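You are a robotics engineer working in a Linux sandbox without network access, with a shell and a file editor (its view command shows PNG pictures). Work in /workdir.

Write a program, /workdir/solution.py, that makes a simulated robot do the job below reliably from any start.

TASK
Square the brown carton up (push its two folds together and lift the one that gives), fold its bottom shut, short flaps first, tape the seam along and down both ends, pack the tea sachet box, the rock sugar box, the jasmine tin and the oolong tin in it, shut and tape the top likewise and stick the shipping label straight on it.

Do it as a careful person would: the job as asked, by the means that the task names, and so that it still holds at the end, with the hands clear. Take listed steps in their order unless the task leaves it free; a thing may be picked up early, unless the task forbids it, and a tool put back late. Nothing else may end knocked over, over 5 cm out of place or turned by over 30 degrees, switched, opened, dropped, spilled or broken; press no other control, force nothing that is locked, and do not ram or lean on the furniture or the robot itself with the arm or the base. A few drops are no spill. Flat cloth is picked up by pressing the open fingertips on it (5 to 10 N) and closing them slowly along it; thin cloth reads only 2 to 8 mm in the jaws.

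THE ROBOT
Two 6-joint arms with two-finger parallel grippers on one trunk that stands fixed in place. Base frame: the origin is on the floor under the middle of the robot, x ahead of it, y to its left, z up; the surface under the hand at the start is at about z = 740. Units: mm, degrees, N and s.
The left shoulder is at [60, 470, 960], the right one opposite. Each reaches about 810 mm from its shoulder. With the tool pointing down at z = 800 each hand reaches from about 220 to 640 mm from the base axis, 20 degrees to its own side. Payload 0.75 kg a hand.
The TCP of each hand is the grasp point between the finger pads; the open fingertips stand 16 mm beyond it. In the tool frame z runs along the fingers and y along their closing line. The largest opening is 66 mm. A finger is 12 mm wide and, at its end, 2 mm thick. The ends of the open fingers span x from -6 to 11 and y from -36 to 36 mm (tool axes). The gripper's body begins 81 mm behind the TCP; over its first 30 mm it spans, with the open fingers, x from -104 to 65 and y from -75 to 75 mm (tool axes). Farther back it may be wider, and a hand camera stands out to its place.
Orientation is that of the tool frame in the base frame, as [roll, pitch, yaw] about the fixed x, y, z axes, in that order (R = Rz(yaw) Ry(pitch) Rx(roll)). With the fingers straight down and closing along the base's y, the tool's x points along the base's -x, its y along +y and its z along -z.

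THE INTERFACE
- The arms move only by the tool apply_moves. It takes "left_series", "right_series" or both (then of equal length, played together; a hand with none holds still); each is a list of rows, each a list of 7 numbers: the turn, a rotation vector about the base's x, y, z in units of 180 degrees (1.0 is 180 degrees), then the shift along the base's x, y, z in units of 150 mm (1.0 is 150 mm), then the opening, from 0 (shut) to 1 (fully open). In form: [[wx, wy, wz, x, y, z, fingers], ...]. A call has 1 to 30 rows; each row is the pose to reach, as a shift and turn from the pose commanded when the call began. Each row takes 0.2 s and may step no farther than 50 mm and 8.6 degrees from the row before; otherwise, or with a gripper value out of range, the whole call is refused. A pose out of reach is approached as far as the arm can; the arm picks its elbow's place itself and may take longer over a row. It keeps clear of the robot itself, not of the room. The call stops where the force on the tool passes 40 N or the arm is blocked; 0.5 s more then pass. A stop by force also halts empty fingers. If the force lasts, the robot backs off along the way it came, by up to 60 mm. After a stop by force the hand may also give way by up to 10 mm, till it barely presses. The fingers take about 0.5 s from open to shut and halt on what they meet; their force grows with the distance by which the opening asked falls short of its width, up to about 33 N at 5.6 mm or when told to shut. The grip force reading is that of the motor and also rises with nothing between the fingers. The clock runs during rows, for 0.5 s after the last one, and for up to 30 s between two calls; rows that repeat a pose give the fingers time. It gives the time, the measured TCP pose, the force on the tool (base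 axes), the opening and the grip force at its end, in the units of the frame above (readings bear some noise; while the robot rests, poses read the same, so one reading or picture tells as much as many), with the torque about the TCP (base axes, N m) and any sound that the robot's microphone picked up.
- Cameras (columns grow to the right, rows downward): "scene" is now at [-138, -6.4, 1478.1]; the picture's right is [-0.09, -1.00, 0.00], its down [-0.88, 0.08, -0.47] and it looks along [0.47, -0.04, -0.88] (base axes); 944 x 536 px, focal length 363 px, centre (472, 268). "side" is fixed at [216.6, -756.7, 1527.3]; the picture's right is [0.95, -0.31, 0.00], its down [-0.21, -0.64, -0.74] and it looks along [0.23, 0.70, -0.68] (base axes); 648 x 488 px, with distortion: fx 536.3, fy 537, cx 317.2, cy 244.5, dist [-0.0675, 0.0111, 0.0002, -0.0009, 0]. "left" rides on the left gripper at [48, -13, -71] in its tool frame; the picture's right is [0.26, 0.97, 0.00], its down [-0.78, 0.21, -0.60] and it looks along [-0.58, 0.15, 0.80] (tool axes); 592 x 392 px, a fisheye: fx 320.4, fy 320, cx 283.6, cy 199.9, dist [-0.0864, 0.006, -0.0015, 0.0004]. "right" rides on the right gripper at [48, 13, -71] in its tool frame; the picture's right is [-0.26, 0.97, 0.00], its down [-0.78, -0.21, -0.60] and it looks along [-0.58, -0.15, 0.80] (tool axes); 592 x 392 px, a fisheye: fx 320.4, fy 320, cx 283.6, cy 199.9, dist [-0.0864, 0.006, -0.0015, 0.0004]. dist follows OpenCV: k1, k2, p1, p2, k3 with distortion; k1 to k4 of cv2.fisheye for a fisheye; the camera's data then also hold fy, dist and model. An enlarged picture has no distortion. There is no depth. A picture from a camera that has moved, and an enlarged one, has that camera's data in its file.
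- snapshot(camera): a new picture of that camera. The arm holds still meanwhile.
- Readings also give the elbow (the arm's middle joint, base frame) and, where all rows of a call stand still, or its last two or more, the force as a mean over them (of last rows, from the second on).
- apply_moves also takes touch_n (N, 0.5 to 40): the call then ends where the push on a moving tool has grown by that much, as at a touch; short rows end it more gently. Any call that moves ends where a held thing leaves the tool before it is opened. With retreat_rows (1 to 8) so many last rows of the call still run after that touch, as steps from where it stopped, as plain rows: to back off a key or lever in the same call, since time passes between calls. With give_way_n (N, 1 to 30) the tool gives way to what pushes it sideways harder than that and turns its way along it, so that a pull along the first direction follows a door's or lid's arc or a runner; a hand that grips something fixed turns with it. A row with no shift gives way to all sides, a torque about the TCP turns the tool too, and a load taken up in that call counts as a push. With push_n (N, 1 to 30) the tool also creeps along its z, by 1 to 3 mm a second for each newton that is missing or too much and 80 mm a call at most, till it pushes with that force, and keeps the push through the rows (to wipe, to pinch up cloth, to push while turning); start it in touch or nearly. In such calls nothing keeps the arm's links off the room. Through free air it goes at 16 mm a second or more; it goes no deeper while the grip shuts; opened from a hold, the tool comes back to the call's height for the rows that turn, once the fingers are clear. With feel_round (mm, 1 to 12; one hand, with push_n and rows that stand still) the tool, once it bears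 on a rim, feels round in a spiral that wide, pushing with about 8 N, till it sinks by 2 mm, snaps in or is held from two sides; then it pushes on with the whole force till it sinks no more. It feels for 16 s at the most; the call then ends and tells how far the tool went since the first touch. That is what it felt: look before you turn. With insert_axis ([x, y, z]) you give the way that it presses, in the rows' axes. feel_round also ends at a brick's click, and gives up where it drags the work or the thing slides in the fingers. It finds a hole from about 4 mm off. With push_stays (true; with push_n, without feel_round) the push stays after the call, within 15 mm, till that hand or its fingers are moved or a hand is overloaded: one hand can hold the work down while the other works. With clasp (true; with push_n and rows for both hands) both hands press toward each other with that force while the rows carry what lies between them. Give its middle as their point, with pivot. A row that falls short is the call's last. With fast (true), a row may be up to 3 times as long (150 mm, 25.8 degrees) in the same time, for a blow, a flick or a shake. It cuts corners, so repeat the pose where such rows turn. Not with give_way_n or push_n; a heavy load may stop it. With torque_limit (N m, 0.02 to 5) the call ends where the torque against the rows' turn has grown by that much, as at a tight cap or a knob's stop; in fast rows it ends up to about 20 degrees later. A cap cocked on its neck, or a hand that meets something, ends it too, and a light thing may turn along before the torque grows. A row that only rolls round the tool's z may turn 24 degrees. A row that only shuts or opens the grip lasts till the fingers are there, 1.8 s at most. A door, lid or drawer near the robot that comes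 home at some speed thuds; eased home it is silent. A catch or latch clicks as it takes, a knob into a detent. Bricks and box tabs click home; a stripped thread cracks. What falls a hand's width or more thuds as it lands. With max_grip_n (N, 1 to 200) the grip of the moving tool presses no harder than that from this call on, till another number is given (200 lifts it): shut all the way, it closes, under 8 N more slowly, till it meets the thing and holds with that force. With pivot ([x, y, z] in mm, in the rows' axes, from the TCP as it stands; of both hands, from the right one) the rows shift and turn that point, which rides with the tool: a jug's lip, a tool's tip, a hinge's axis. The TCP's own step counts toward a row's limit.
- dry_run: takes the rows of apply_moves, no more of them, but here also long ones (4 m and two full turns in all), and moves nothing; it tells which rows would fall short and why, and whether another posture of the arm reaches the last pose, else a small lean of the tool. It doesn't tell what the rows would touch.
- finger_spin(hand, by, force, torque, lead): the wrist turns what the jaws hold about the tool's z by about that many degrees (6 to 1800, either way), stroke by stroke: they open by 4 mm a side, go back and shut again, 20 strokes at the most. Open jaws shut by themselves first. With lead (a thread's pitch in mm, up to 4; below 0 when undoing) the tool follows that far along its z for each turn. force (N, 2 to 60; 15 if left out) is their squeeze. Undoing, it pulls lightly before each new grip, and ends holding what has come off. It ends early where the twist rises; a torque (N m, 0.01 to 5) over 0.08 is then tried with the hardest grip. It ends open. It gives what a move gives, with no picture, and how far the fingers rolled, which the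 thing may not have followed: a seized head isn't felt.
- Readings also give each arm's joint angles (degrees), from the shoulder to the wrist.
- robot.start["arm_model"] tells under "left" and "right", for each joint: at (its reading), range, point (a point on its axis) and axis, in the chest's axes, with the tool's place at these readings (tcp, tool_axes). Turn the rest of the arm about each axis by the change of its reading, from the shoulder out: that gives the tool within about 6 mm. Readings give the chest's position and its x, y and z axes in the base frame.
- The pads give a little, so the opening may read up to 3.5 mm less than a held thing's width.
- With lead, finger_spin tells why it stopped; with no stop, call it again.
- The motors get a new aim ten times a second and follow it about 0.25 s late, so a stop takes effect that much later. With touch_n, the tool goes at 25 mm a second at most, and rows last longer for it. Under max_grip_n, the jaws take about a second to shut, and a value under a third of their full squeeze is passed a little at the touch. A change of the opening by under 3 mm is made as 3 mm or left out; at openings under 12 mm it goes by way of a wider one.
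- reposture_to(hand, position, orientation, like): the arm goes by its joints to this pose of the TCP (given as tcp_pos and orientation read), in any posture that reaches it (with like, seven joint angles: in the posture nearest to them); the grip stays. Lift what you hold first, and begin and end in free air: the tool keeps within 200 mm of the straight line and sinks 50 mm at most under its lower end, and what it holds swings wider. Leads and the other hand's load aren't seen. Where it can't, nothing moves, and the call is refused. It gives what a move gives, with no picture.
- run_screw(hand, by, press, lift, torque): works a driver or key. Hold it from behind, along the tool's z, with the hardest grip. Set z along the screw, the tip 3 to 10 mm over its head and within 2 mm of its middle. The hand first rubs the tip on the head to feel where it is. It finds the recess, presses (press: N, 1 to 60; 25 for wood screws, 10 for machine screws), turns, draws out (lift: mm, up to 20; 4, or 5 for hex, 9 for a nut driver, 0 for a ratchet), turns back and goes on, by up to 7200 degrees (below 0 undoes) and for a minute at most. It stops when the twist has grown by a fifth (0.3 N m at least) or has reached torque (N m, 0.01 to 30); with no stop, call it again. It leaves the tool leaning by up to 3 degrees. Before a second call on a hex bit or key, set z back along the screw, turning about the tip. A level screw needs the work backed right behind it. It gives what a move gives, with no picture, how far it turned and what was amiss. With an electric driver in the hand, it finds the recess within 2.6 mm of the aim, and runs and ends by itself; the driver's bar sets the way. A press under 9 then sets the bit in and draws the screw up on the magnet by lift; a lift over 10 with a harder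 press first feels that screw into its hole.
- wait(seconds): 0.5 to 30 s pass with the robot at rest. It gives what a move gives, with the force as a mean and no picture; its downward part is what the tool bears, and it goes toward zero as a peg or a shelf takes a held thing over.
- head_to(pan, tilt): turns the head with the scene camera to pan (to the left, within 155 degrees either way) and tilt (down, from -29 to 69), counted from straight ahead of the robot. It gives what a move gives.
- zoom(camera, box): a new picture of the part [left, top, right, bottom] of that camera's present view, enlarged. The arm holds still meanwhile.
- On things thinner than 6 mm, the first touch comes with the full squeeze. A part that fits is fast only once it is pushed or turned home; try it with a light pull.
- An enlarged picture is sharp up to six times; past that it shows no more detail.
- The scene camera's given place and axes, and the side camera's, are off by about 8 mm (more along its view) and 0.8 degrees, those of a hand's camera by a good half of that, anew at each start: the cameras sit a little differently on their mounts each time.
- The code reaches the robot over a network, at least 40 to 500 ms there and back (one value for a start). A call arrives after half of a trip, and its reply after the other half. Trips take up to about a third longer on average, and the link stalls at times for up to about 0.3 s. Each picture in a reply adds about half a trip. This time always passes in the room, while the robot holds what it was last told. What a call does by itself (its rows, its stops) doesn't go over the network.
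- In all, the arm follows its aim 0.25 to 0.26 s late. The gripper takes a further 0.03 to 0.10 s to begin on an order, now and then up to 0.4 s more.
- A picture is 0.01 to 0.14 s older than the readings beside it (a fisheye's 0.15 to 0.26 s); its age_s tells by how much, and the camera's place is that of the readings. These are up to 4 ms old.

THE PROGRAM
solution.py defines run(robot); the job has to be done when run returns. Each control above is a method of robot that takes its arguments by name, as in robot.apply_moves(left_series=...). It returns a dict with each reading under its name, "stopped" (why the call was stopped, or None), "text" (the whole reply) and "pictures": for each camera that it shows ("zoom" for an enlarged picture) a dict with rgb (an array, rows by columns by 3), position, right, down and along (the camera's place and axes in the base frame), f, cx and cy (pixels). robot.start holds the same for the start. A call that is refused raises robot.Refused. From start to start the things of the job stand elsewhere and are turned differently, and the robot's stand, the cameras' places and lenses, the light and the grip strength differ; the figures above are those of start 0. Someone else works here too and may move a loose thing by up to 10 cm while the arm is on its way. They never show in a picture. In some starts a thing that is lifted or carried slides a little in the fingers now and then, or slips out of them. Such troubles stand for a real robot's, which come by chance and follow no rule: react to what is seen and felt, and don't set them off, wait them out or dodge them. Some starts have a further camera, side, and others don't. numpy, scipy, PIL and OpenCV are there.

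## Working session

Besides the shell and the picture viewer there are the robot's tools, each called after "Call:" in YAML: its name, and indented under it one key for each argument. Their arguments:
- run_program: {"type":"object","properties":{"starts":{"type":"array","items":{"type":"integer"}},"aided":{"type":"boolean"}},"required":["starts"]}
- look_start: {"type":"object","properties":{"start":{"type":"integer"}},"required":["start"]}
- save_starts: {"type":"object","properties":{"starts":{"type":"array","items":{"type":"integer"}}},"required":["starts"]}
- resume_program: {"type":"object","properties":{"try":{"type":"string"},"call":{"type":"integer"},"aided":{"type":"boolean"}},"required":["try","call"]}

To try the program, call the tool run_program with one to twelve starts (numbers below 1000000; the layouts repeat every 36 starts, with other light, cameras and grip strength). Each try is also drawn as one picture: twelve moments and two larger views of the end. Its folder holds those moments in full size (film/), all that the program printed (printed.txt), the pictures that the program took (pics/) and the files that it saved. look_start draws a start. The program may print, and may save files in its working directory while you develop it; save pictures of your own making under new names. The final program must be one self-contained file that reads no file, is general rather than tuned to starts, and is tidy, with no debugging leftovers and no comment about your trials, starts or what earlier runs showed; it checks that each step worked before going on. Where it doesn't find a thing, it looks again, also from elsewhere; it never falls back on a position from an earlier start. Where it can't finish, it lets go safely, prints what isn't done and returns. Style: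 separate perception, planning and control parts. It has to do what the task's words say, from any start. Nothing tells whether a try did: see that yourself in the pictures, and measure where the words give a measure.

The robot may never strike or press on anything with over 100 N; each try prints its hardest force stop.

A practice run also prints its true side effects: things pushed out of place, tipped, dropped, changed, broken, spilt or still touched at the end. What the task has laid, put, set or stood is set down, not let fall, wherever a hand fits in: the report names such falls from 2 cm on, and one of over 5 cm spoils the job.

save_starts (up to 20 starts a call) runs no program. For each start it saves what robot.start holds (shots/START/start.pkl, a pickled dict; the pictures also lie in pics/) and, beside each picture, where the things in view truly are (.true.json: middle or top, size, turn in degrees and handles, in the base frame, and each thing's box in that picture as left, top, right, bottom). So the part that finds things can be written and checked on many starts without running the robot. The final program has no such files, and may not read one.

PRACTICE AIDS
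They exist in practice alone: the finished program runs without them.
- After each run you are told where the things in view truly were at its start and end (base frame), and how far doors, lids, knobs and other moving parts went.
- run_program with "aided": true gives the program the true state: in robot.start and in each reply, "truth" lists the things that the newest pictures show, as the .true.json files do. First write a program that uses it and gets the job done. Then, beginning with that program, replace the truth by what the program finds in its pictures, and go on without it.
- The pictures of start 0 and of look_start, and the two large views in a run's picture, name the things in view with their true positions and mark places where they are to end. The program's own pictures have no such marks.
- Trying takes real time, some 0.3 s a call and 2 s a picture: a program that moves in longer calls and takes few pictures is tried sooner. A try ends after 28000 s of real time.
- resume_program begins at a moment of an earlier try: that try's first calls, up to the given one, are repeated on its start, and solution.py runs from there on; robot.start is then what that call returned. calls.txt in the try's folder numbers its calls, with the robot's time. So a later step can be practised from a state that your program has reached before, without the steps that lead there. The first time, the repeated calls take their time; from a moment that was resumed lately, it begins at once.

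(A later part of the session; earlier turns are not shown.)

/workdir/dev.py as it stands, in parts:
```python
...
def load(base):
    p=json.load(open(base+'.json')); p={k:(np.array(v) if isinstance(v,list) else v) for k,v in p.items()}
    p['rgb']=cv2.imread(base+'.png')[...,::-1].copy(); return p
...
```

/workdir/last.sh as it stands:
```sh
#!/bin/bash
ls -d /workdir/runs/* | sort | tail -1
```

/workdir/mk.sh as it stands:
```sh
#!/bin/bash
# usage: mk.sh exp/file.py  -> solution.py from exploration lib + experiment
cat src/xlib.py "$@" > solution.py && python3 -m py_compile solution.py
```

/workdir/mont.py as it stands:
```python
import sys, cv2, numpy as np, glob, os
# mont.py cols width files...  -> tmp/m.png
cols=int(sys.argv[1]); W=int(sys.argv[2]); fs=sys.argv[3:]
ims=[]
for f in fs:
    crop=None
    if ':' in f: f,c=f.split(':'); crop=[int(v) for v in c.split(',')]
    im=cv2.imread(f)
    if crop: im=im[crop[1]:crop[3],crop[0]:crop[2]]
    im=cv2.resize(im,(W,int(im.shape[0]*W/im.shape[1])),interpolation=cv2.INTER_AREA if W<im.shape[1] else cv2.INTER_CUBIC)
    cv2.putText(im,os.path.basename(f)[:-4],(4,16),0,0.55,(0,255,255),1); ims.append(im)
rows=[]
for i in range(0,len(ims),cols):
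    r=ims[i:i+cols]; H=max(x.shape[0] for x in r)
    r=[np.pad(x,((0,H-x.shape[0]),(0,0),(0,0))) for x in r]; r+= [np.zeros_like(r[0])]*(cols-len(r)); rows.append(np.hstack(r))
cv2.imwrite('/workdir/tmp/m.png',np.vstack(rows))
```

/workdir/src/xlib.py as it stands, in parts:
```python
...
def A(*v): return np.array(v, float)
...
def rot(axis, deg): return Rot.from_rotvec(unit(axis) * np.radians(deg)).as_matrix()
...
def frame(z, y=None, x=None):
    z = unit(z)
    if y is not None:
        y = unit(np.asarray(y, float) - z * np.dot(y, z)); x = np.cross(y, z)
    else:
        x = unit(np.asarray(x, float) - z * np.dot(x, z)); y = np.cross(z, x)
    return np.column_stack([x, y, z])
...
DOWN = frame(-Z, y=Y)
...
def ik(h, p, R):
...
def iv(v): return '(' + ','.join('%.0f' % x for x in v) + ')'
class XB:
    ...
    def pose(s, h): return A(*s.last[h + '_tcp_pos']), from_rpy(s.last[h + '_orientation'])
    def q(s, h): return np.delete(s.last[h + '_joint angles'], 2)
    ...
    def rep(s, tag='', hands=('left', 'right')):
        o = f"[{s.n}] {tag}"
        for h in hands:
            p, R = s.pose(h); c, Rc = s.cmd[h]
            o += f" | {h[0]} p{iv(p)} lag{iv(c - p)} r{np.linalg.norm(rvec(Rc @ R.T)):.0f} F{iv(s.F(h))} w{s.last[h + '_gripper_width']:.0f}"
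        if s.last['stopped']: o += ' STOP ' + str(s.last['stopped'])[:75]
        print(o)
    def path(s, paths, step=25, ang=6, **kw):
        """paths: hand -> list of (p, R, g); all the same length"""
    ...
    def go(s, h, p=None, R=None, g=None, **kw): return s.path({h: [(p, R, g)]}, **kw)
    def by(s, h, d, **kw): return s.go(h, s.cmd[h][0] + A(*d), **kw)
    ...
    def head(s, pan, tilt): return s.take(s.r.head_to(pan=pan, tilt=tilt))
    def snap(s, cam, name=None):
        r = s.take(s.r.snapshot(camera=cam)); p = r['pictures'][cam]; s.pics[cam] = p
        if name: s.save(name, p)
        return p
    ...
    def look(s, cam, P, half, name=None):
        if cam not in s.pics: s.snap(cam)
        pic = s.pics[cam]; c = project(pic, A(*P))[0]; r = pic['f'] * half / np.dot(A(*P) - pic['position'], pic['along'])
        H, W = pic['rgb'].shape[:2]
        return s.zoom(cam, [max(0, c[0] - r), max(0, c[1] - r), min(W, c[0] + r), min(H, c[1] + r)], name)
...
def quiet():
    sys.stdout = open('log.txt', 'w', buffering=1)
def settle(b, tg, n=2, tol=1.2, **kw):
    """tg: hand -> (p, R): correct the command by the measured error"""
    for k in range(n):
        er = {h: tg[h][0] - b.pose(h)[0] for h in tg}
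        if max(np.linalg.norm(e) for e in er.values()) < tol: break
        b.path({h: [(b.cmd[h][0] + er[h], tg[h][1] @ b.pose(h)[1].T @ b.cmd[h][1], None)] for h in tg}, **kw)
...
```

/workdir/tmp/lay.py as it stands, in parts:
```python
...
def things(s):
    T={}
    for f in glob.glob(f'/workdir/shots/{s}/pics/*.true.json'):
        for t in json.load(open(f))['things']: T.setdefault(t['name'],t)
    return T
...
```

```bash
cd /workdir; python3 - <<'E'
import json
for t in json.load(open('shots/5/pics/000_scene.true.json'))['things']:
    if 'carton' not in t['name']: print(t)
E
python3 mont.py 3 600 runs/003_start0/card.png runs/003_start0/tools.png runs/004_start0/r0z.png runs/004_start0/r1z.png runs/004_start0/r2z.png runs/004_start0/r3z.png
```

```text
{'name': 'tea sachet box', 'centre': [346.0, 427.0, 761.0], 'size': [110.0, 55.0, 42.0], 'yaw': 17.0, 'tilt': 0, 'foot_top_z': [740.0, 782.0], 'box': [244, 300, 282, 352]}
{'name': 'rock sugar box', 'centre': [562.0, 319.0, 758.0], 'size': [95.0, 50.0, 36.0], 'yaw': -14.0, 'tilt': 0, 'foot_top_z': [740.0, 776.0], 'box': [301, 237, 333, 270]}
{'name': 'jasmine tin', 'centre': [309.0, 283.0, 761.0], 'size': [55.0, 55.0, 42.0], 'yaw': -109.0, 'tilt': 0, 'foot_top_z': [740.0, 782.0], 'box': [307, 315, 336, 343]}
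{'name': 'oolong tin', 'centre': [415.0, 312.0, 761.0], 'size': [55.0, 55.0, 42.0], 'yaw': -56.0, 'tilt': 0, 'foot_top_z': [740.0, 782.0], 'box': [300, 281, 328, 308]}
{'name': 'shipping label', 'centre': [535.0, -300.0, 815.0], 'size': [76.0, 114.0, 0.0], 'yaw': -90.0, 'tilt': 0, 'foot_top_z': [814.0, 816.0], 'box': [513, 201, 549, 232]}
```

View /workdir/tmp/m.png

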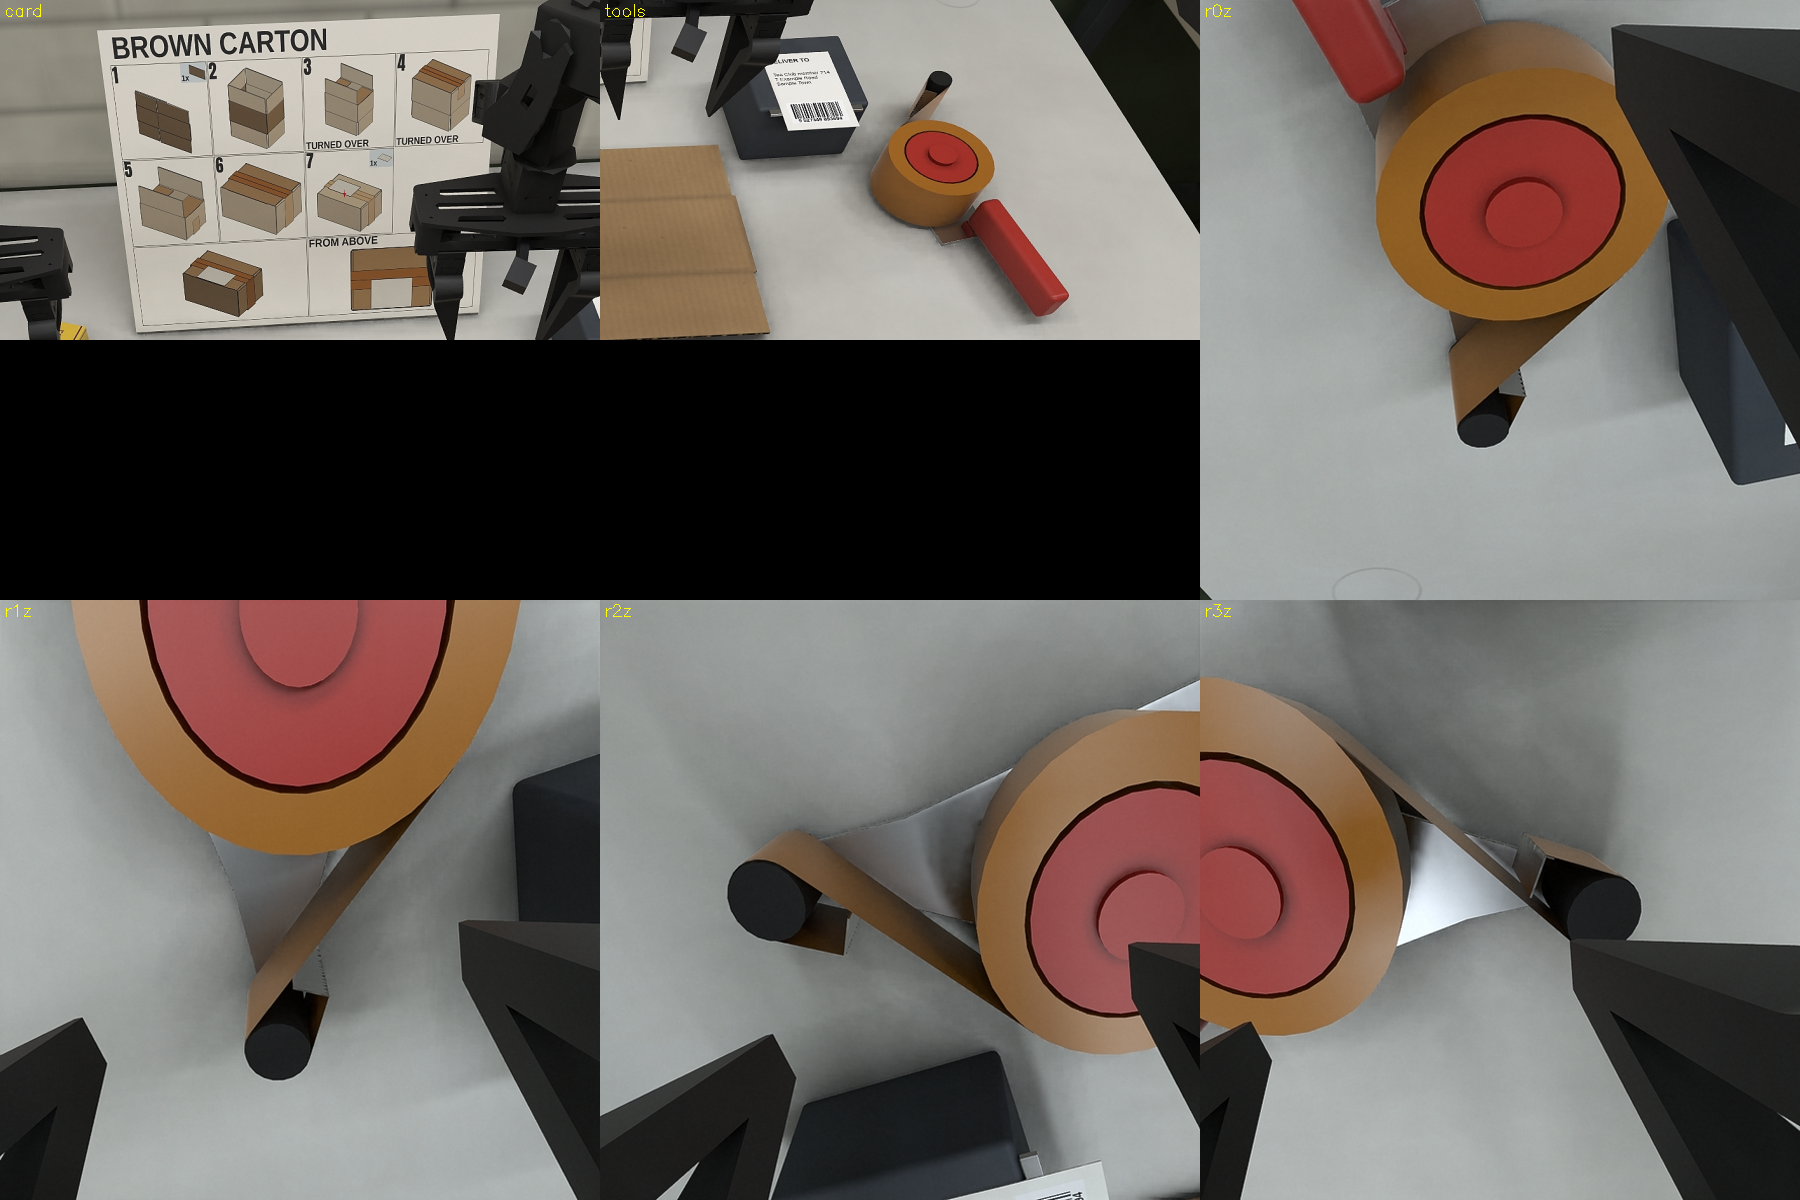

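```bash
cd /workdir
cat > exp/e24.py <<'E'
def run(robot):
    quiet()
    b = XB(robot)
    b.head(0, 52); b.snap('scene')
    for n, t in b.truth.items():
        if 'carton' not in n: print(t)
    G = [n for n in b.truth if 'gun' in n][0]
    def gun(): return {k: v for k, v in b.truth.get(G, {}).items() if k in ('centre', 'yaw', 'tilt', 'size', 'foot_top_z')}
    t = b.truth[G]; Rg = rot(Z, t['yaw']); c = A(*t['centre'])
    p = c + Rg @ A(-52, -17.8, 0); p[2] = 760; R = Rg @ DOWN
    b.go('right', p + Z * 90, R, 0.75); settle(b, {'right': (p + Z * 50, R)})
    b.by('right', (0, 0, -50), step=10); settle(b, {'right': (p, R)}, n=1); b.rep('at', ['right'])
    b.go('right', g=0); b.rep('shut', ['right']); print(b.last['right_gripper_force'], gun())
    b.by('right', (0, 0, 60), step=10); b.rep('lift', ['right']); print(gun(), b.last['right_moment'])
    b.look('scene', b.pose('right')[0], 220, 'a0'); b.look('side', b.pose('right')[0], 220, 'a1')
    b.by('right', (0, 0, 140)); print(gun())
    R1 = rot(Y, 60) @ rot(X, 90) @ DOWN
    print(ik('right', A(350, -100, 1020), R1))
    b.go('right', A(350, -100, 1020), R1); b.rep('up', ['right']); print(b.q('right'), gun(), b.last['right_moment'])
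    b.look('scene', b.pose('right')[0] + A(40, 0, -80), 220, 'a2'); b.look('side', b.pose('right')[0] + A(40, 0, -80), 220, 'a3')
    b.snap('right', 'a4')
E
./mk.sh exp/e24.py
```

```text
(no output)
```

Call:
run_program:
  starts: [5]
  aided: true

```text
start 5: the program crashed; ended at 2 s after 2 calls; force stops 0; side effects: none; picture: runs/030_start5/film.png
truly, at the start (base frame, mm): brown carton middle [380.0, 45.0, 742.0], turned -90.0 degrees; tea sachet box middle [346.0, 427.0, 761.0], turned 17.0 degrees; brown carton inside top [335.0, 45.0, 818.0], turned -90.0 degrees; rock sugar box middle [562.0, 319.0, 758.0], turned -14.0 degrees; jasmine tin middle [309.0, 283.0, 761.0], turned -109.0 degrees; oolong tin middle [415.0, 312.0, 761.0], turned -56.0 degrees; shipping label middle [535.0, -300.0, 815.0], turned -90.0 degrees; brown carton back wall middle [380.0, -105.0, 751.0], turned to 178.0 degrees (shut 90.0, open 0.0); brown carton back bottom flap middle [291.0, -105.0, 751.0], turned to 0.0 degrees (shut 90.0, open 0.0); brown carton right bottom flap middle [295.0, -140.0, 744.0], turned to -0.0 degrees (shut 90.0, open 0.0); brown carton back top flap middle [469.0, -105.0, 751.0], turned to 0.0 degrees (shut 90.0, open 0.0); brown carton front bottom flap middle [291.0, 45.0, 742.0], turned to 0.0 degrees (shut 90.0, open 0.0); brown carton left wall middle [380.0, 80.0, 748.0], turned to 2.0 degrees (shut 90.0, open 0.0); brown carton left bottom flap middle [295.0, 80.0, 748.0], turned to 0.0 degrees (shut 90.0, open 0.0); brown carton front top flap middle [469.0, 45.0, 742.0], turned to 0.0 degrees (shut 90.0, open 0.0); brown carton left top flap middle [465.0, 80.0, 748.0], turned to 0.0 degrees (shut 90.0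, open 0.0)
truly, at the end (base frame, mm): brown carton middle [380.0, 45.0, 742.0], turned -90.0 degrees; tea sachet box middle [346.0, 427.0, 761.0], turned 17.0 degrees; brown carton inside top [335.0, 45.0, 818.0], turned -90.0 degrees; rock sugar box middle [562.0, 319.0, 758.0], turned -14.0 degrees; jasmine tin middle [309.0, 283.0, 761.0], turned -109.0 degrees; oolong tin middle [415.0, 312.0, 761.0], turned -56.0 degrees; shipping label middle [535.0, -300.0, 815.0], turned -90.0 degrees; brown carton back wall middle [380.0, -105.0, 751.0], turned to 178.0 degrees (shut 90.0, open 0.0); brown carton back bottom flap middle [291.0, -105.0, 751.0], turned to 0.0 degrees (shut 90.0, open 0.0); brown carton right bottom flap middle [295.0, -140.0, 744.0], turned to -0.0 degrees (shut 90.0, open 0.0); brown carton back top flap middle [469.0, -105.0, 751.0], turned to 0.0 degrees (shut 90.0, open 0.0); brown carton front bottom flap middle [291.0, 45.0, 742.0], turned to 0.0 degrees (shut 90.0, open 0.0); brown carton left wall middle [380.0, 80.0, 748.0], turned to 2.0 degrees (shut 90.0, open 0.0); brown carton left bottom flap middle [295.0, 80.0, 748.0], turned to 0.0 degrees (shut 90.0, open 0.0); brown carton front top flap middle [469.0, 45.0, 742.0], turned to 0.0 degrees (shut 90.0, open 0.0); brown carton left top flap middle [465.0, 80.0, 748.0], turned to 0.0 degrees (shut 90.0, open 0.0)
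truly, parts that move: brown carton back wall turns from 90 (shut) to 0 (open) degrees: 178 at the start, 178 to 178 on the way, 178 at the end; brown carton back bottom flap turns from 90 (shut) to 0 (open) degrees: 0 at the start, 0 to 0 on the way, 0 at the end; brown carton right bottom flap turns from 90 (shut) to 0 (open) degrees: -0 at the start, -0 to -0 on the way, -0 at the end; brown carton back top flap turns from 90 (shut) to 0 (open) degrees: 0 at the start, 0 to 0 on the way, 0 at the end; brown carton front bottom flap turns from 90 (shut) to 0 (open) degrees: 0 at the start, 0 to 0 on the way, 0 at the end; brown carton left wall turns from 90 (shut) to 0 (open) degrees: 2 at the start, 2 to 2 on the way, 2 at the end; brown carton left bottom flap turns from 90 (shut) to 0 (open) degrees: 0 at the start, 0 to 0 on the way, 0 at the end; brown carton front top flap turns from 90 (shut) to 0 (open) degrees: 0 at the start, 0 to 0 on the way, 0 at the end
Traceback (most recent call last):
  File "solution.py", line 173, in run
    G = [n for n in b.truth if 'gun' in n][0]
        ~~~~~~~~~~~~~~~~~~~~~~~~~~~~~~~~~~^^^
IndexError: list index out of range
```

```bash
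cd /workdir; cat runs/030*/log.txt | cut -c1-250; grep -l -i gun shots/*/pics/*.true.json | wc -l; grep -l -i gun shots/*/pics/*.true.json | head -20 | tr '\n' ' '; cat tmp/lay.py | head -30; python3 - <<'E'
import json,glob,collections
c=collections.Counter()
for f in glob.glob('shots/*/pics/*.true.json'):
    for t in json.load(open(f))['things']: c[t['name']]+=1
print(c)
E
```

```text
{'name': 'tea sachet box', 'centre': [346.0, 427.0, 761.0], 'size': [110.0, 55.0, 42.0], 'yaw': 17.0, 'tilt': 0, 'foot_top_z': [740.0, 782.0]}
{'name': 'rock sugar box', 'centre': [562.0, 319.0, 758.0], 'size': [95.0, 50.0, 36.0], 'yaw': -14.0, 'tilt': 0, 'foot_top_z': [740.0, 776.0]}
{'name': 'jasmine tin', 'centre': [309.0, 283.0, 761.0], 'size': [55.0, 55.0, 42.0], 'yaw': -109.0, 'tilt': 0, 'foot_top_z': [740.0, 782.0]}
{'name': 'oolong tin', 'centre': [415.0, 312.0, 761.0], 'size': [55.0, 55.0, 42.0], 'yaw': -56.0, 'tilt': 0, 'foot_top_z': [740.0, 782.0]}
{'name': 'shipping label', 'centre': [535.0, -300.0, 815.0], 'size': [76.0, 114.0, 0.0], 'yaw': -90.0, 'tilt': 0, 'foot_top_z': [814.0, 816.0]}
4
shots/31/pics/000_left.true.json shots/31/pics/000_right.true.json shots/31/pics/000_scene.true.json shots/31/pics/000_side.true.json import sys; sys.path.insert(0,'/workdir'); from dev import *
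import glob, pickle
def things(s):
    T={}
    for f in glob.glob(f'/workdir/shots/{s}/pics/*.true.json'):
        for t in json.load(open(f))['things']: T.setdefault(t['name'],t)
    return T
if __name__=='__main__':
    S=0.2; W,H=280,150; ims=[]
    def px(x,y): return (int(W/2-y*S),int(H-(x-100)*S))
    for s in range(36):
        T=things(s); im=np.full((H,W,3),255,np.uint8)
        cv2.rectangle(im,px(100,600),px(165,-600),(90,90,90),-1); cv2.line(im,px(100,0),px(850,0),(200,200,200)); cv2.line(im,px(400,700),px(400,-700),(200,200,200))
        def box(c,sz,yaw,col,fill=-1):
            R=rot(Z,yaw); P=[A(*c)+R@A(a*sz[0]/2,b*sz[1]/2,0) for a,b in((1,1),(1,-1),(-1,-1),(-1,1))]
            cv2.fillPoly(im,[np.array([px(*p[:2]) for p in P])],col)
        for n,t in T.items():
            if n=='brown carton': box(A(*t['centre'])+rot(Z,t['yaw'])@A(75,0,0),(370,250),t['yaw'],(90,150,200))
            elif 'carton' in n and 'size' not in t or 'inside' in n: continue
            elif 'size' in t and 'centre' in t:
                col={'tea':(150,40,130),'roc':(0,200,230),'jas':(0,150,0),'ool':(0,0,200),'shi':(230,230,180),'lab':(60,40,40),'red':(120,120,255)}.get(n[:3],(170,170,170))
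                box(t['centre'],t['size'],t['yaw'],col)
        cv2.putText(im,str(s),(2,14),0,0.5,(0,0,0),1); cv2.rectangle(im,(0,0),(W-1,H-1),(0,0,0)); ims.append(im)
    cv2.imwrite('/workdir/tmp/m.png',np.vstack([np.hstack(ims[i:i+6]) for i in range(0,36,6)]))
Counter({'tea sachet box': 144, 'brown carton inside': 144, 'rock sugar box': 144, 'jasmine tin': 144, 'oolong tin': 144, 'shipping label': 144, 'brown carton back wall': 144, 'brown carton left wall': 144, 'brown carton back bottom flap': 144, 'brown carton front bottom flap': 144, 'brown carton left bottom flap': 144, 'brown carton back top flap': 132, 'brown carton front top flap': 132, 'brown carton': 124, 'brown carton left top flap': 116, 'brown carton right bottom flap': 56, 'brown carton right wall': 52, 'label feeder': 40, 'brown carton right top flap': 24, 'leaflet': 8, 'red tape gun': 4})
```

```bash
cd /workdir; python3 - <<'E'
import json,glob,collections
for f in glob.glob('shots/31/pics/000_scene.true.json'):
    for t in json.load(open(f))['things']:
        if 'carton' not in t['name']: print(t)
E
cat dev.py; grep -il "tape gun" runs/*/printed.txt runs/*/log.txt | head; cat exp/e4.py 2>/dev/null | head -30; python3 - <<'E'
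import sys; sys.path.insert(0,'/workdir')
from dev import *
E
```

```text
{'name': 'tea sachet box', 'centre': [402.0, 186.0, 761.0], 'size': [110.0, 55.0, 42.0], 'yaw': 145.0, 'tilt': 0, 'foot_top_z': [740.0, 782.0], 'box': [340, 216, 394, 271]}
{'name': 'rock sugar box', 'centre': [474.0, 331.0, 758.0], 'size': [95.0, 50.0, 36.0], 'yaw': 97.0, 'tilt': 0, 'foot_top_z': [740.0, 776.0], 'box': [282, 205, 330, 238]}
{'name': 'jasmine tin', 'centre': [388.0, 337.0, 761.0], 'size': [55.0, 55.0, 42.0], 'yaw': 116.0, 'tilt': 0, 'foot_top_z': [740.0, 782.0], 'box': [281, 236, 314, 268]}
{'name': 'oolong tin', 'centre': [539.0, 159.0, 761.0], 'size': [55.0, 55.0, 42.0], 'yaw': 124.0, 'tilt': 0, 'foot_top_z': [740.0, 782.0], 'box': [370, 181, 396, 210]}
{'name': 'shipping label', 'centre': [653.0, -323.0, 815.0], 'size': [76.0, 114.0, 0.0], 'yaw': -103.0, 'tilt': 0, 'foot_top_z': [814.0, 816.0], 'box': [563, 119, 594, 154]}
{'name': 'red tape gun', 'centre': [429.0, -392.0, 769.0], 'size': [307.0, 125.0, 58.0], 'yaw': -9.0, 'tilt': 0, 'foot_top_z': [740.0, 798.0], 'handles': [[334.0, -395.0, 769.0]], 'box': [592, 162, 648, 278]}
import sys; sys.path.insert(0,'/workdir/src')
from xlib import *
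def load(base):
    p=json.load(open(base+'.json')); p={k:(np.array(v) if isinstance(v,list) else v) for k,v in p.items()}
    p['rgb']=cv2.imread(base+'.png')[...,::-1].copy(); return p
def rect(pic,o,ex,ey,xr,yr,s=3,grid=20):
    xs=np.arange(xr[0],xr[1],1/s); ys=np.arange(yr[1],yr[0],-1/s)
    G=A(*o)+xs[None,:,None]*ex+ys[:,None,None]*ey
    uv=project(pic,G.reshape(-1,3)).reshape(len(ys),len(xs),2).astype(np.float32)
    im=cv2.remap(pic['rgb'],uv[...,0]-0.5,uv[...,1]-0.5,cv2.INTER_LINEAR)[...,::-1].copy()
    if grid:
        ov=im.copy()
        for x in range(int(np.ceil(xr[0]/grid))*grid,xr[1],grid):
            cv2.line(ov,(int((x-xr[0])*s),0),(int((x-xr[0])*s),im.shape[0]),(255,255,0),1); cv2.putText(im,str(x),(int((x-xr[0])*s)+1,10),0,0.35,(255,0,0),1)
        for y in range(int(np.ceil(yr[0]/grid))*grid,yr[1],grid):
            cv2.line(ov,(0,int((yr[1]-y)*s)),(im.shape[1],int((yr[1]-y)*s)),(255,255,0),1); cv2.putText(im,str(y),(0,int((yr[1]-y)*s)-1),0,0.35,(255,0,0),1)
        im=cv2.addWeighted(im,0.8,ov,0.2,0)
    return im
def ray(pic,u,v):
    return unit(pic['along']+pic['right']*(u-pic['cx'])/pic['f']+pic['down']*(v-pic['cy'])/pic['f'])
def hit(pic,u,v,z):
    d=ray(pic,u,v); return pic['position']+d*(z-pic['position'][2])/d[2]
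def run(robot):
    b = XB(robot); b.take(robot.start)
    b.head(0, 52)
    RL = rot(X, -22) @ DOWN; RR = rot(X, 22) @ DOWN
    b.path({'left': [((380, 180, 800), RL, 0)], 'right': [((380, -240, 800), RR, 0)]}); b.rep('above')
    b.path({'left': [((382, 180, 752), RL, 0)], 'right': [((382, -240, 745), RR, 0)]}); b.rep('down')
    b.snap('scene', 's0')
    for d in (15, 25, 30, 35, 40, 45, 50, 54):
        b.path({'left': [((382, 180 - d, 752), RL, 0)]*2, 'right': [((382, -240 + d, 747), RR, 0)]*2}, step=8); b.rep(d); print(b.truth['brown carton left wall']['now'], b.ang())
        if d in (25, 45): b.look('scene', (380, 170, 750), 40, 'zl%d' % d); b.look('scene', (380, -230, 750), 40, 'zr%d' % d)
        if b.last['stopped']: break
```

```bash
cd /workdir; python3 - <<'E'
import sys; sys.path.insert(0,'/workdir/tmp')
from lay import *
for n,t in things(31).items():
    if n in ('brown carton','brown carton back wall','brown carton left wall'): print(t)
E
```

```text
{'name': 'brown carton', 'centre': [386.0, -51.0, 742.0], 'size': [220.0, 101.0, 4.0], 'yaw': -97.0, 'tilt': 0, 'foot_top_z': [740.0, 743.0], 'box': [333, 217, 426, 276]}
{'name': 'brown carton back wall', 'centre': [368.0, -200.0, 751.0], 'moves': 'turns', 'axis': [-0.99, 0.12, 0.0], 'pivot': [354.0, -309.0, 749.0], 'now': 178.0, 'shut_open': [90.0, 0.0], 'box': [372, 137, 467, 218]}
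{'name': 'brown carton left wall', 'centre': [390.0, -16.0, 748.0], 'moves': 'turns', 'axis': [-0.99, 0.12, 0.0], 'pivot': [381.0, -91.0, 749.0], 'now': 2.0, 'shut_open': [90.0, 0.0], 'box': [334, 199, 423, 274]}
```

Call:
run_program:
  starts: [31]
  aided: true

```text
start 31: the program ran to its end; ended at 19 s after 16 calls; force stops 0; side effects: parcel gun is still touched; parcel gun does not stay where it was left; picture: runs/031_start31/film.png
truly, at the start (base frame, mm): brown carton middle [386.0, -51.0, 742.0], turned -97.0 degrees; tea sachet box middle [402.0, 186.0, 761.0], turned 145.0 degrees; brown carton inside top [342.0, -46.0, 818.0], turned -97.0 degrees; rock sugar box middle [474.0, 331.0, 758.0], turned 97.0 degrees; jasmine tin middle [388.0, 337.0, 761.0], turned 116.0 degrees; oolong tin middle [539.0, 159.0, 761.0], turned 124.0 degrees; shipping label middle [653.0, -323.0, 815.0], turned -103.0 degrees; brown carton back bottom flap middle [280.0, -189.0, 751.0], turned to 0.0 degrees (shut 90.0, open 0.0); brown carton back wall middle [368.0, -200.0, 751.0], turned to 178.0 degrees (shut 90.0, open 0.0); brown carton front bottom flap middle [298.0, -40.0, 742.0], turned to 0.0 degrees (shut 90.0, open 0.0); brown carton left bottom flap middle [306.0, -6.0, 748.0], turned to 0.0 degrees (shut 90.0, open 0.0); brown carton left wall middle [390.0, -16.0, 748.0], turned to 2.0 degrees (shut 90.0, open 0.0); brown carton back top flap middle [456.0, -211.0, 751.0], turned to 0.0 degrees (shut 90.0, open 0.0); brown carton front top flap middle [474.0, -62.0, 742.0], turned to 0.0 degrees (shut 90.0, open 0.0); brown carton left top flap middle [475.0, -26.0, 748.0], turned to 0.0 degrees (shut 90.0, open 0.0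); red tape gun middle [429.0, -392.0, 769.0], turned -9.0 degrees
truly, at the end (base frame, mm): brown carton middle [386.0, -51.0, 742.0], turned -97.0 degrees; tea sachet box middle [402.0, 186.0, 761.0], turned 145.0 degrees; brown carton inside top [342.0, -46.0, 818.0], turned -97.0 degrees; rock sugar box middle [474.0, 331.0, 758.0], turned 97.0 degrees; jasmine tin middle [388.0, 337.0, 761.0], turned 116.0 degrees; oolong tin middle [539.0, 159.0, 761.0], turned 124.0 degrees; shipping label middle [653.0, -323.0, 815.0], turned -103.0 degrees; red tape gun middle [383.0, -83.0, 969.0], turned 48.0 degrees; brown carton front bottom flap middle [298.0, -40.0, 742.0], turned to 0.0 degrees (shut 90.0, open 0.0); brown carton left wall middle [390.0, -16.0, 748.0], turned to 2.0 degrees (shut 90.0, open 0.0); brown carton back wall middle [368.0, -200.0, 751.0], turned to 178.0 degrees (shut 90.0, open 0.0); brown carton left bottom flap middle [306.0, -6.0, 748.0], turned to 0.0 degrees (shut 90.0, open 0.0); brown carton back bottom flap middle [280.0, -189.0, 751.0], turned to 0.0 degrees (shut 90.0, open 0.0); brown carton front top flap middle [474.0, -62.0, 742.0], turned to 0.0 degrees (shut 90.0, open 0.0); brown carton left top flap middle [475.0, -26.0, 748.0], turned to 0.0 degrees (shut 90.0, open 0.0); brown carton back top flap middle [456.0, -211.0, 751.0], turned to 0.0 degrees (shut 90.0, open 0.0)
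truly, parts that move: brown carton back bottom flap turns from 90 (shut) to 0 (open) degrees: 0 at the start, 0 to 0 on the way, 0 at the end; brown carton back wall turns from 90 (shut) to 0 (open) degrees: 178 at the start, 178 to 178 on the way, 178 at the end; brown carton front bottom flap turns from 90 (shut) to 0 (open) degrees: 0 at the start, 0 to 0 on the way, 0 at the end; brown carton left bottom flap turns from 90 (shut) to 0 (open) degrees: 0 at the start, 0 to 0 on the way, 0 at the end; brown carton left wall turns from 90 (shut) to 0 (open) degrees: 2 at the start, 2 to 2 on the way, 2 at the end; brown carton back top flap turns from 90 (shut) to 0 (open) degrees: 0 at the start, 0 to 0 on the way, 0 at the end; brown carton front top flap turns from 90 (shut) to 0 (open) degrees: 0 at the start, 0 to 0 on the way, 0 at the end; brown carton left top flap turns from 90 (shut) to 0 (open) degrees: 0 at the start, 0 to 0 on the way, 0 at the end
```

```bash
cd /workdir; D=$(./last.sh); tail -12 $D/log.txt | cut -c1-250; python3 mont.py 3 600 $D/a0.png $D/a1.png $D/a2.png $D/a3.png $D/a4.png
```

```text
{'name': 'oolong tin', 'centre': [539.0, 159.0, 761.0], 'size': [55.0, 55.0, 42.0], 'yaw': 124.0, 'tilt': 0, 'foot_top_z': [740.0, 782.0]}
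{'name': 'shipping label', 'centre': [653.0, -323.0, 815.0], 'size': [76.0, 114.0, 0.0], 'yaw': -103.0, 'tilt': 0, 'foot_top_z': [814.0, 816.0]}
{'name': 'red tape gun', 'centre': [429.0, -392.0, 769.0], 'size': [307.0, 125.0, 58.0], 'yaw': -9.0, 'tilt': 0, 'foot_top_z': [740.0, 798.0], 'handles': [[334.0, -395.0, 769.0]]}
[6] at | r p(374,-402,758) lag(-0,0,-7) r1 F(2,-1,2) w50
[7] shut | r p(374,-402,758) lag(0,0,-7) r1 F(2,-1,3) w21
32.9 {'centre': [429.0, -391.0, 770.0], 'size': [307.0, 125.0, 58.0], 'yaw': -9.0, 'tilt': 1, 'foot_top_z': [739.0, 800.0]}
[8] lift | r p(364,-404,804) lag(10,3,7) r2 F(0,-1,-6) w21
{'centre': [422.0, -393.0, 802.0], 'size': [307.0, 125.0, 58.0], 'yaw': -8.0, 'tilt': 14, 'foot_top_z': [737.0, 868.0]} [-0.04, 0.1, 0.0]
{'centre': [427.0, -394.0, 923.0], 'size': [307.0, 125.0, 58.0], 'yaw': -9.0, 'tilt': 32, 'foot_top_z': [816.0, 1030.0]}
[array([ 30.4,  13.7, 122.7, 113. ,  69.6,   9.4]), array([  30.4,   13.7,  122.7,  -67. ,  -69.6, -170.6])]
[13] up | r p(350,-101,1022) lag(-0,1,-2) r2 F(0,-0,-2) w21
[ 30.5  12.4 122.9 112.2  67.4  11.7] {'centre': [382.0, -83.0, 971.0], 'size': [307.0, 125.0, 58.0], 'yaw': 48.0, 'tilt': 114, 'foot_top_z': [809.0, 1132.0]} [-0.04, 0.24, 0.1]
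```

View /workdir/tmp/m.png

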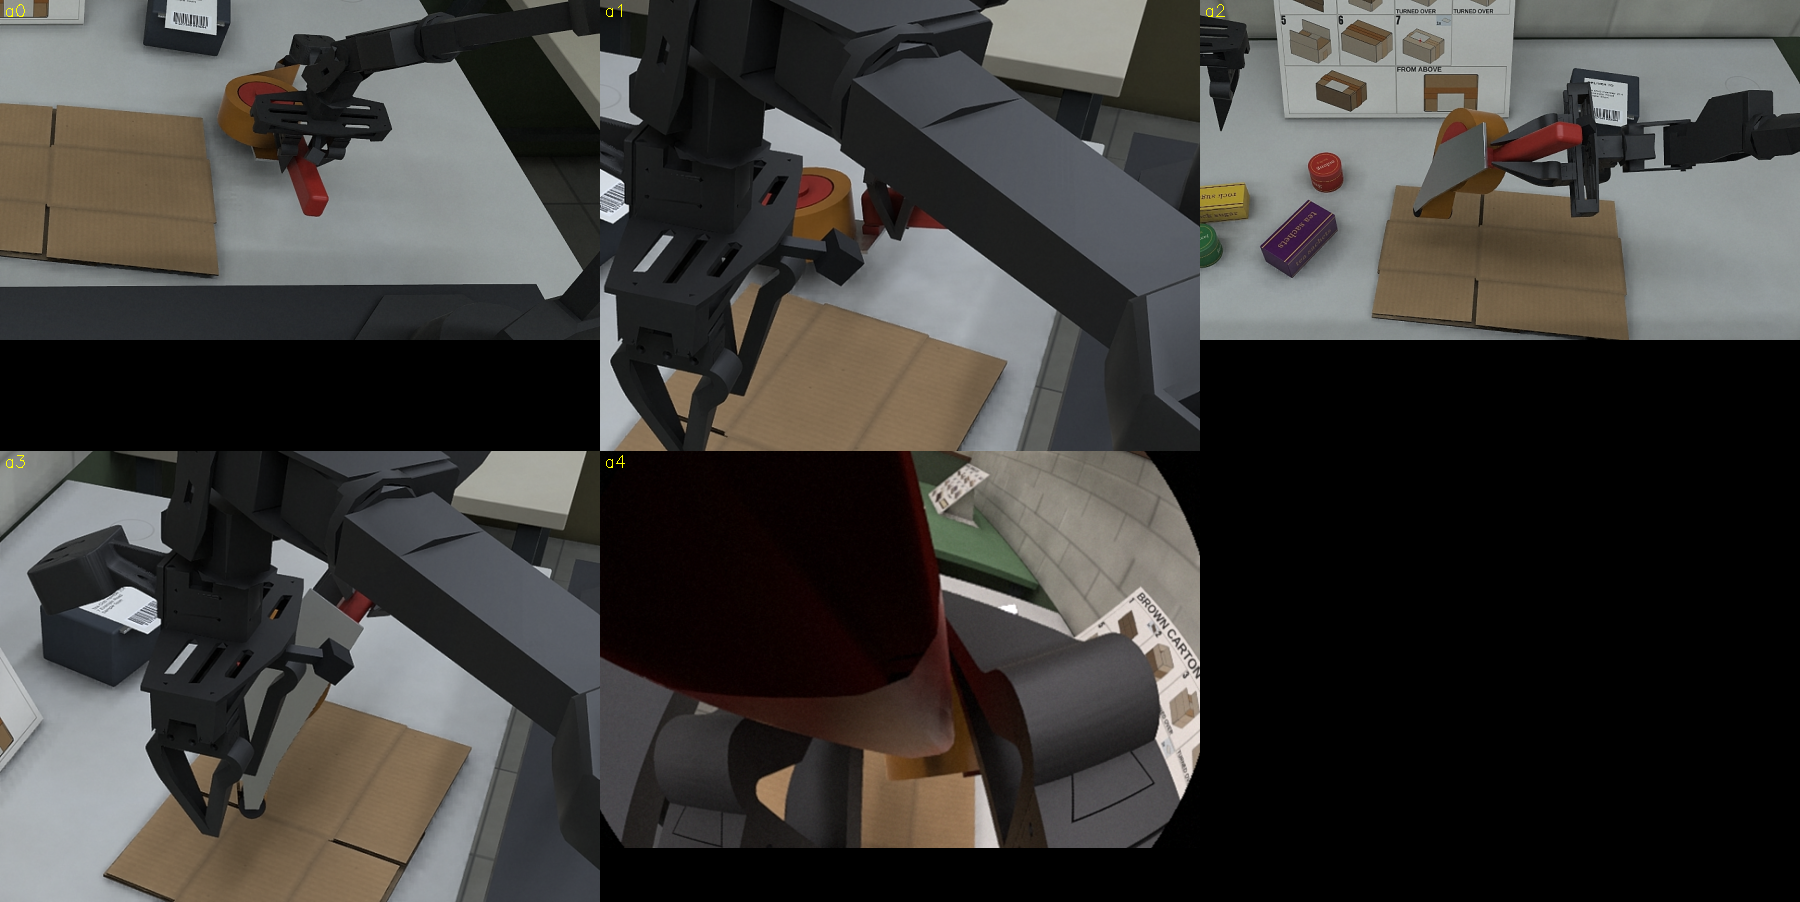

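```bash
cd /workdir
cat > exp/e25.py <<'E'
GUN = 'red tape gun'
ROLLER = A(141.5, -50.5, 0)
def gunR(al, t=-X):
    x = -(t * np.cos(np.radians(al)) + Z * np.sin(np.radians(al))); z = np.cross(Z, t)
    return np.column_stack([x, np.cross(z, x), z])
def run(robot):
    quiet()
    b = XB(robot, (31, 16))
    b.snap('scene')
    def gun(): return [v for k, v in b.truth.get(GUN, {}).items() if k in ('centre', 'yaw', 'tilt')]
    def S(t): b.rep(t, ['right']); print('    ', gun(), b.last['right_moment'], b.last.get('sound'), 'roller', iv(roller()), [n for n in b.truth if 'tape' in n])
    p, R = b.pose('right'); G = DOWN.T @ rot(Y, 29); c = R.T @ (A(*b.truth[GUN]['centre']) - p); print(c)
    rl = c + G @ ROLLER
    def roller(): p, R = b.pose('right'); return p + R @ rl
    def tg(P, al): R = gunR(al) @ G.T; return P - R @ rl, R, None
    b.go('left', A(330, 20, 800), frame(-Z, x=Y), 0.3); b.by('left', (0, 0, -45), step=10); b.by('left', (0, 0, -12), step=4); b.rep('hold', ['left'])
    P = A(455, -150, 790)
    b.path({'right': [tg(P, 60)]}); settle(b, {'right': tg(P, 60)[:2]}, n=1); S('above')
    b.look('scene', P, 120, 'a0')
    e = b.cmd['right'][0] - tg(P, 60)[0]
    def mv(P, al, **kw): p, R, g = tg(P, al); b.path({'right': [(p + e, R, None)]}, **kw)
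    for z in (770, 762, 756, 750): P[2] = z; mv(P, 60, step=4); S(z)
    print(b.last['text'])
    for i in range(4): P[0] -= 30; mv(P, 60, step=6); S(P[0])
    b.look('scene', P, 150, 'a1'); b.look('side', P, 150, 'a2')
    print(b.last.keys())
E
./mk.sh exp/e25.py
```

```text
(no output)
```

Call:
resume_program:
  try: "031_start31"
  call: 16
  aided: true

```text
start 31: the program ran to its end; ended at 41 s after 18 calls; force stops 0; side effects: parcel left bottom is still touched; parcel gun is still touched; picture: runs/032_start31/film.png
truly, at the start (base frame, mm): brown carton middle [386.0, -51.0, 742.0], turned -97.0 degrees; tea sachet box middle [402.0, 186.0, 761.0], turned 145.0 degrees; brown carton inside top [342.0, -46.0, 818.0], turned -97.0 degrees; rock sugar box middle [474.0, 331.0, 758.0], turned 97.0 degrees; jasmine tin middle [388.0, 337.0, 761.0], turned 116.0 degrees; oolong tin middle [539.0, 159.0, 761.0], turned 124.0 degrees; shipping label middle [653.0, -323.0, 815.0], turned -103.0 degrees; brown carton back bottom flap middle [280.0, -189.0, 751.0], turned to 0.0 degrees (shut 90.0, open 0.0); brown carton back wall middle [368.0, -200.0, 751.0], turned to 178.0 degrees (shut 90.0, open 0.0); brown carton front bottom flap middle [298.0, -40.0, 742.0], turned to 0.0 degrees (shut 90.0, open 0.0); brown carton left bottom flap middle [306.0, -6.0, 748.0], turned to 0.0 degrees (shut 90.0, open 0.0); brown carton left wall middle [390.0, -16.0, 748.0], turned to 2.0 degrees (shut 90.0, open 0.0); brown carton back top flap middle [456.0, -211.0, 751.0], turned to 0.0 degrees (shut 90.0, open 0.0); brown carton front top flap middle [474.0, -62.0, 742.0], turned to 0.0 degrees (shut 90.0, open 0.0); brown carton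 left top flap middle [475.0, -26.0, 748.0], turned to 0.0 degrees (shut 90.0, open 0.0); red tape gun middle [429.0, -392.0, 769.0], turned -9.0 degrees
truly, at the end (base frame, mm): brown carton middle [389.0, -57.0, 742.0], turned -97.0 degrees; tea sachet box middle [402.0, 186.0, 761.0], turned 145.0 degrees; brown carton inside top [345.0, -51.0, 818.0], turned -97.0 degrees; rock sugar box middle [474.0, 331.0, 758.0], turned 97.0 degrees; jasmine tin middle [388.0, 337.0, 761.0], turned 116.0 degrees; oolong tin middle [539.0, 159.0, 761.0], turned 124.0 degrees; shipping label middle [653.0, -323.0, 815.0], turned -103.0 degrees; brown carton left bottom flap middle [309.0, -11.0, 748.0], turned to 0.1 degrees (shut 90.0, open 0.0); brown carton left wall middle [393.0, -22.0, 748.0], turned to 2.0 degrees (shut 90.0, open 0.0); red tape gun middle [304.0, -177.0, 924.0], turned -46.0 degrees; brown carton front bottom flap middle [301.0, -46.0, 742.0], turned to 0.1 degrees (shut 90.0, open 0.0); brown carton left top flap middle [478.0, -33.0, 748.0], turned to 0.0 degrees (shut 90.0, open 0.0); brown carton front top flap middle [477.0, -68.0, 742.0], turned to -0.0 degrees (shut 90.0, open 0.0); brown carton back bottom flap middle [282.0, -195.0, 751.0], turned to 0.0 degrees (shut 90.0, open 0.0); brown carton back wall middle [370.0, -206.0, 751.0], turned to 178.0 degrees (shut 90.0, open 0.0); brown carton back top flap middle [459.0, -217.0, 751.0], turned to 0.0 degrees (shut 90.0, open 0.0)
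truly, parts that move: brown carton back bottom flap turns from 90 (shut) to 0 (open) degrees: 0 at the start, 0 to 0 on the way, 0 at the end; brown carton back wall turns from 90 (shut) to 0 (open) degrees: 178 at the start, 178 to 178 on the way, 178 at the end; brown carton front bottom flap turns from 90 (shut) to 0 (open) degrees: 0 at the start, 0 to 0.1 on the way, 0.1 at the end; brown carton left bottom flap turns from 90 (shut) to 0 (open) degrees: 0 at the start, 0 to 0.2 on the way, 0.1 at the end; brown carton left wall turns from 90 (shut) to 0 (open) degrees: 2 at the start, 2 to 2 on the way, 2 at the end; brown carton back top flap turns from 90 (shut) to 0 (open) degrees: 0 at the start, 0 to 0 on the way, 0 at the end; brown carton front top flap turns from 90 (shut) to 0 (open) degrees: 0 at the start, 0 to 0 on the way, -0 at the end; brown carton left top flap turns from 90 (shut) to 0 (open) degrees: 0 at the start, 0 to 0 on the way, 0 at the end
```

```bash
cd /workdir; D=$(./last.sh); cat $D/log.txt | cut -c1-250 | grep -v '^{\|^ *brown\|^left_\|^chest'; python3 mont.py 3 600 $D/a0.png $D/a1.png $D/a2.png
```

```text
[-59.4   2.9  19.8]
[20] hold | l p(331,19,765) lag(-1,1,-22) r2 F(-5,9,23) w19
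[22] above | r p(395,-138,987) lag(2,1,21) r5 F(0,1,-6) w19
     [[424.0, -176.0, 951.0], -43.0, 70] [0.08, 0.16, -0.05] None roller (454,-152,787) ['red tape gun']
[24] 770 | r p(396,-138,987) lag(0,1,1) r2 F(1,0,-3) w19
     [[425.0, -176.0, 951.0], -44.0, 70] [0.21, 0.19, 0.05] None roller (453,-153,786) ['red tape gun']
[25] 762 | r p(397,-137,982) lag(-0,1,-2) r2 F(1,1,-2) w19
     [[426.0, -176.0, 946.0], -44.0, 70] [0.18, 0.23, -0.04] None roller (454,-152,782) ['red tape gun']
[26] 756 | r p(397,-137,976) lag(-0,1,-2) r2 F(1,-0,-3) w19
     [[425.0, -176.0, 940.0], -44.0, 70] [0.18, 0.23, 0.02] None roller (454,-152,776) ['red tape gun']
[27] 750 | r p(398,-138,970) lag(-1,1,-2) r2 F(0,-0,-2) w19
     [[425.0, -176.0, 934.0], -44.0, 70] [0.1, 0.14, -0.06] None roller (455,-153,769) ['red tape gun']
time_s: 33.3
right_tcp_pos: [397.6, -137.5, 969.8]
right_orientation: [131.6, -49.3, 129.2]
right_contact_force: [0.5, -0.1, -2.2]
right_moment: [0.1, 0.14, -0.06]
right_gripper_width: 19.3
right_gripper_force: 33.1
right_joint angles: [29.3, 7.5, 0.0, 122.7, 98.0, 39.2, 24.3]
right_elbow: [146.0, -422.0, 1249.9]
right joints allow a turn about the tool's z of: [150.0, -200.0]
head pan, tilt: [0.0, 52.1]
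[28] 425.0 | r p(367,-138,956) lag(-0,1,12) r3 F(3,2,-4) w19
     [[394.0, -177.0, 919.0], -46.0, 69] [0.23, 0.22, 0.06] None roller (418,-155,754) ['red tape gun']
[29] 395.0 | r p(337,-137,957) lag(-1,1,11) r3 F(4,2,-5) w19
     [[364.0, -177.0, 921.0], -46.0, 69] [0.24, 0.23, 0.08] None roller (389,-155,756) ['red tape gun']
[30] 365.0 | r p(308,-138,959) lag(-1,1,9) r3 F(4,2,-5) w19
     [[335.0, -177.0, 923.0], -46.0, 69] [0.26, 0.18, 0.08] None roller (361,-156,758) ['red tape gun']
[31] 335.0 | r p(278,-137,960) lag(-1,0,8) r3 F(4,2,-5) w19
     [[304.0, -177.0, 924.0], -46.0, 69] [0.28, 0.2, 0.07] None roller (331,-155,759) ['red tape gun']
dict_keys(['stopped', 'text', 'time_s', 'left_tcp_pos', 'left_orientation', 'left_contact_force', 'left_moment', 'left_gripper_width', 'left_gripper_force', 'left_joint angles', 'left_elbow', 'right_tcp_pos', 'right_orientation', 'right_contact_force
```

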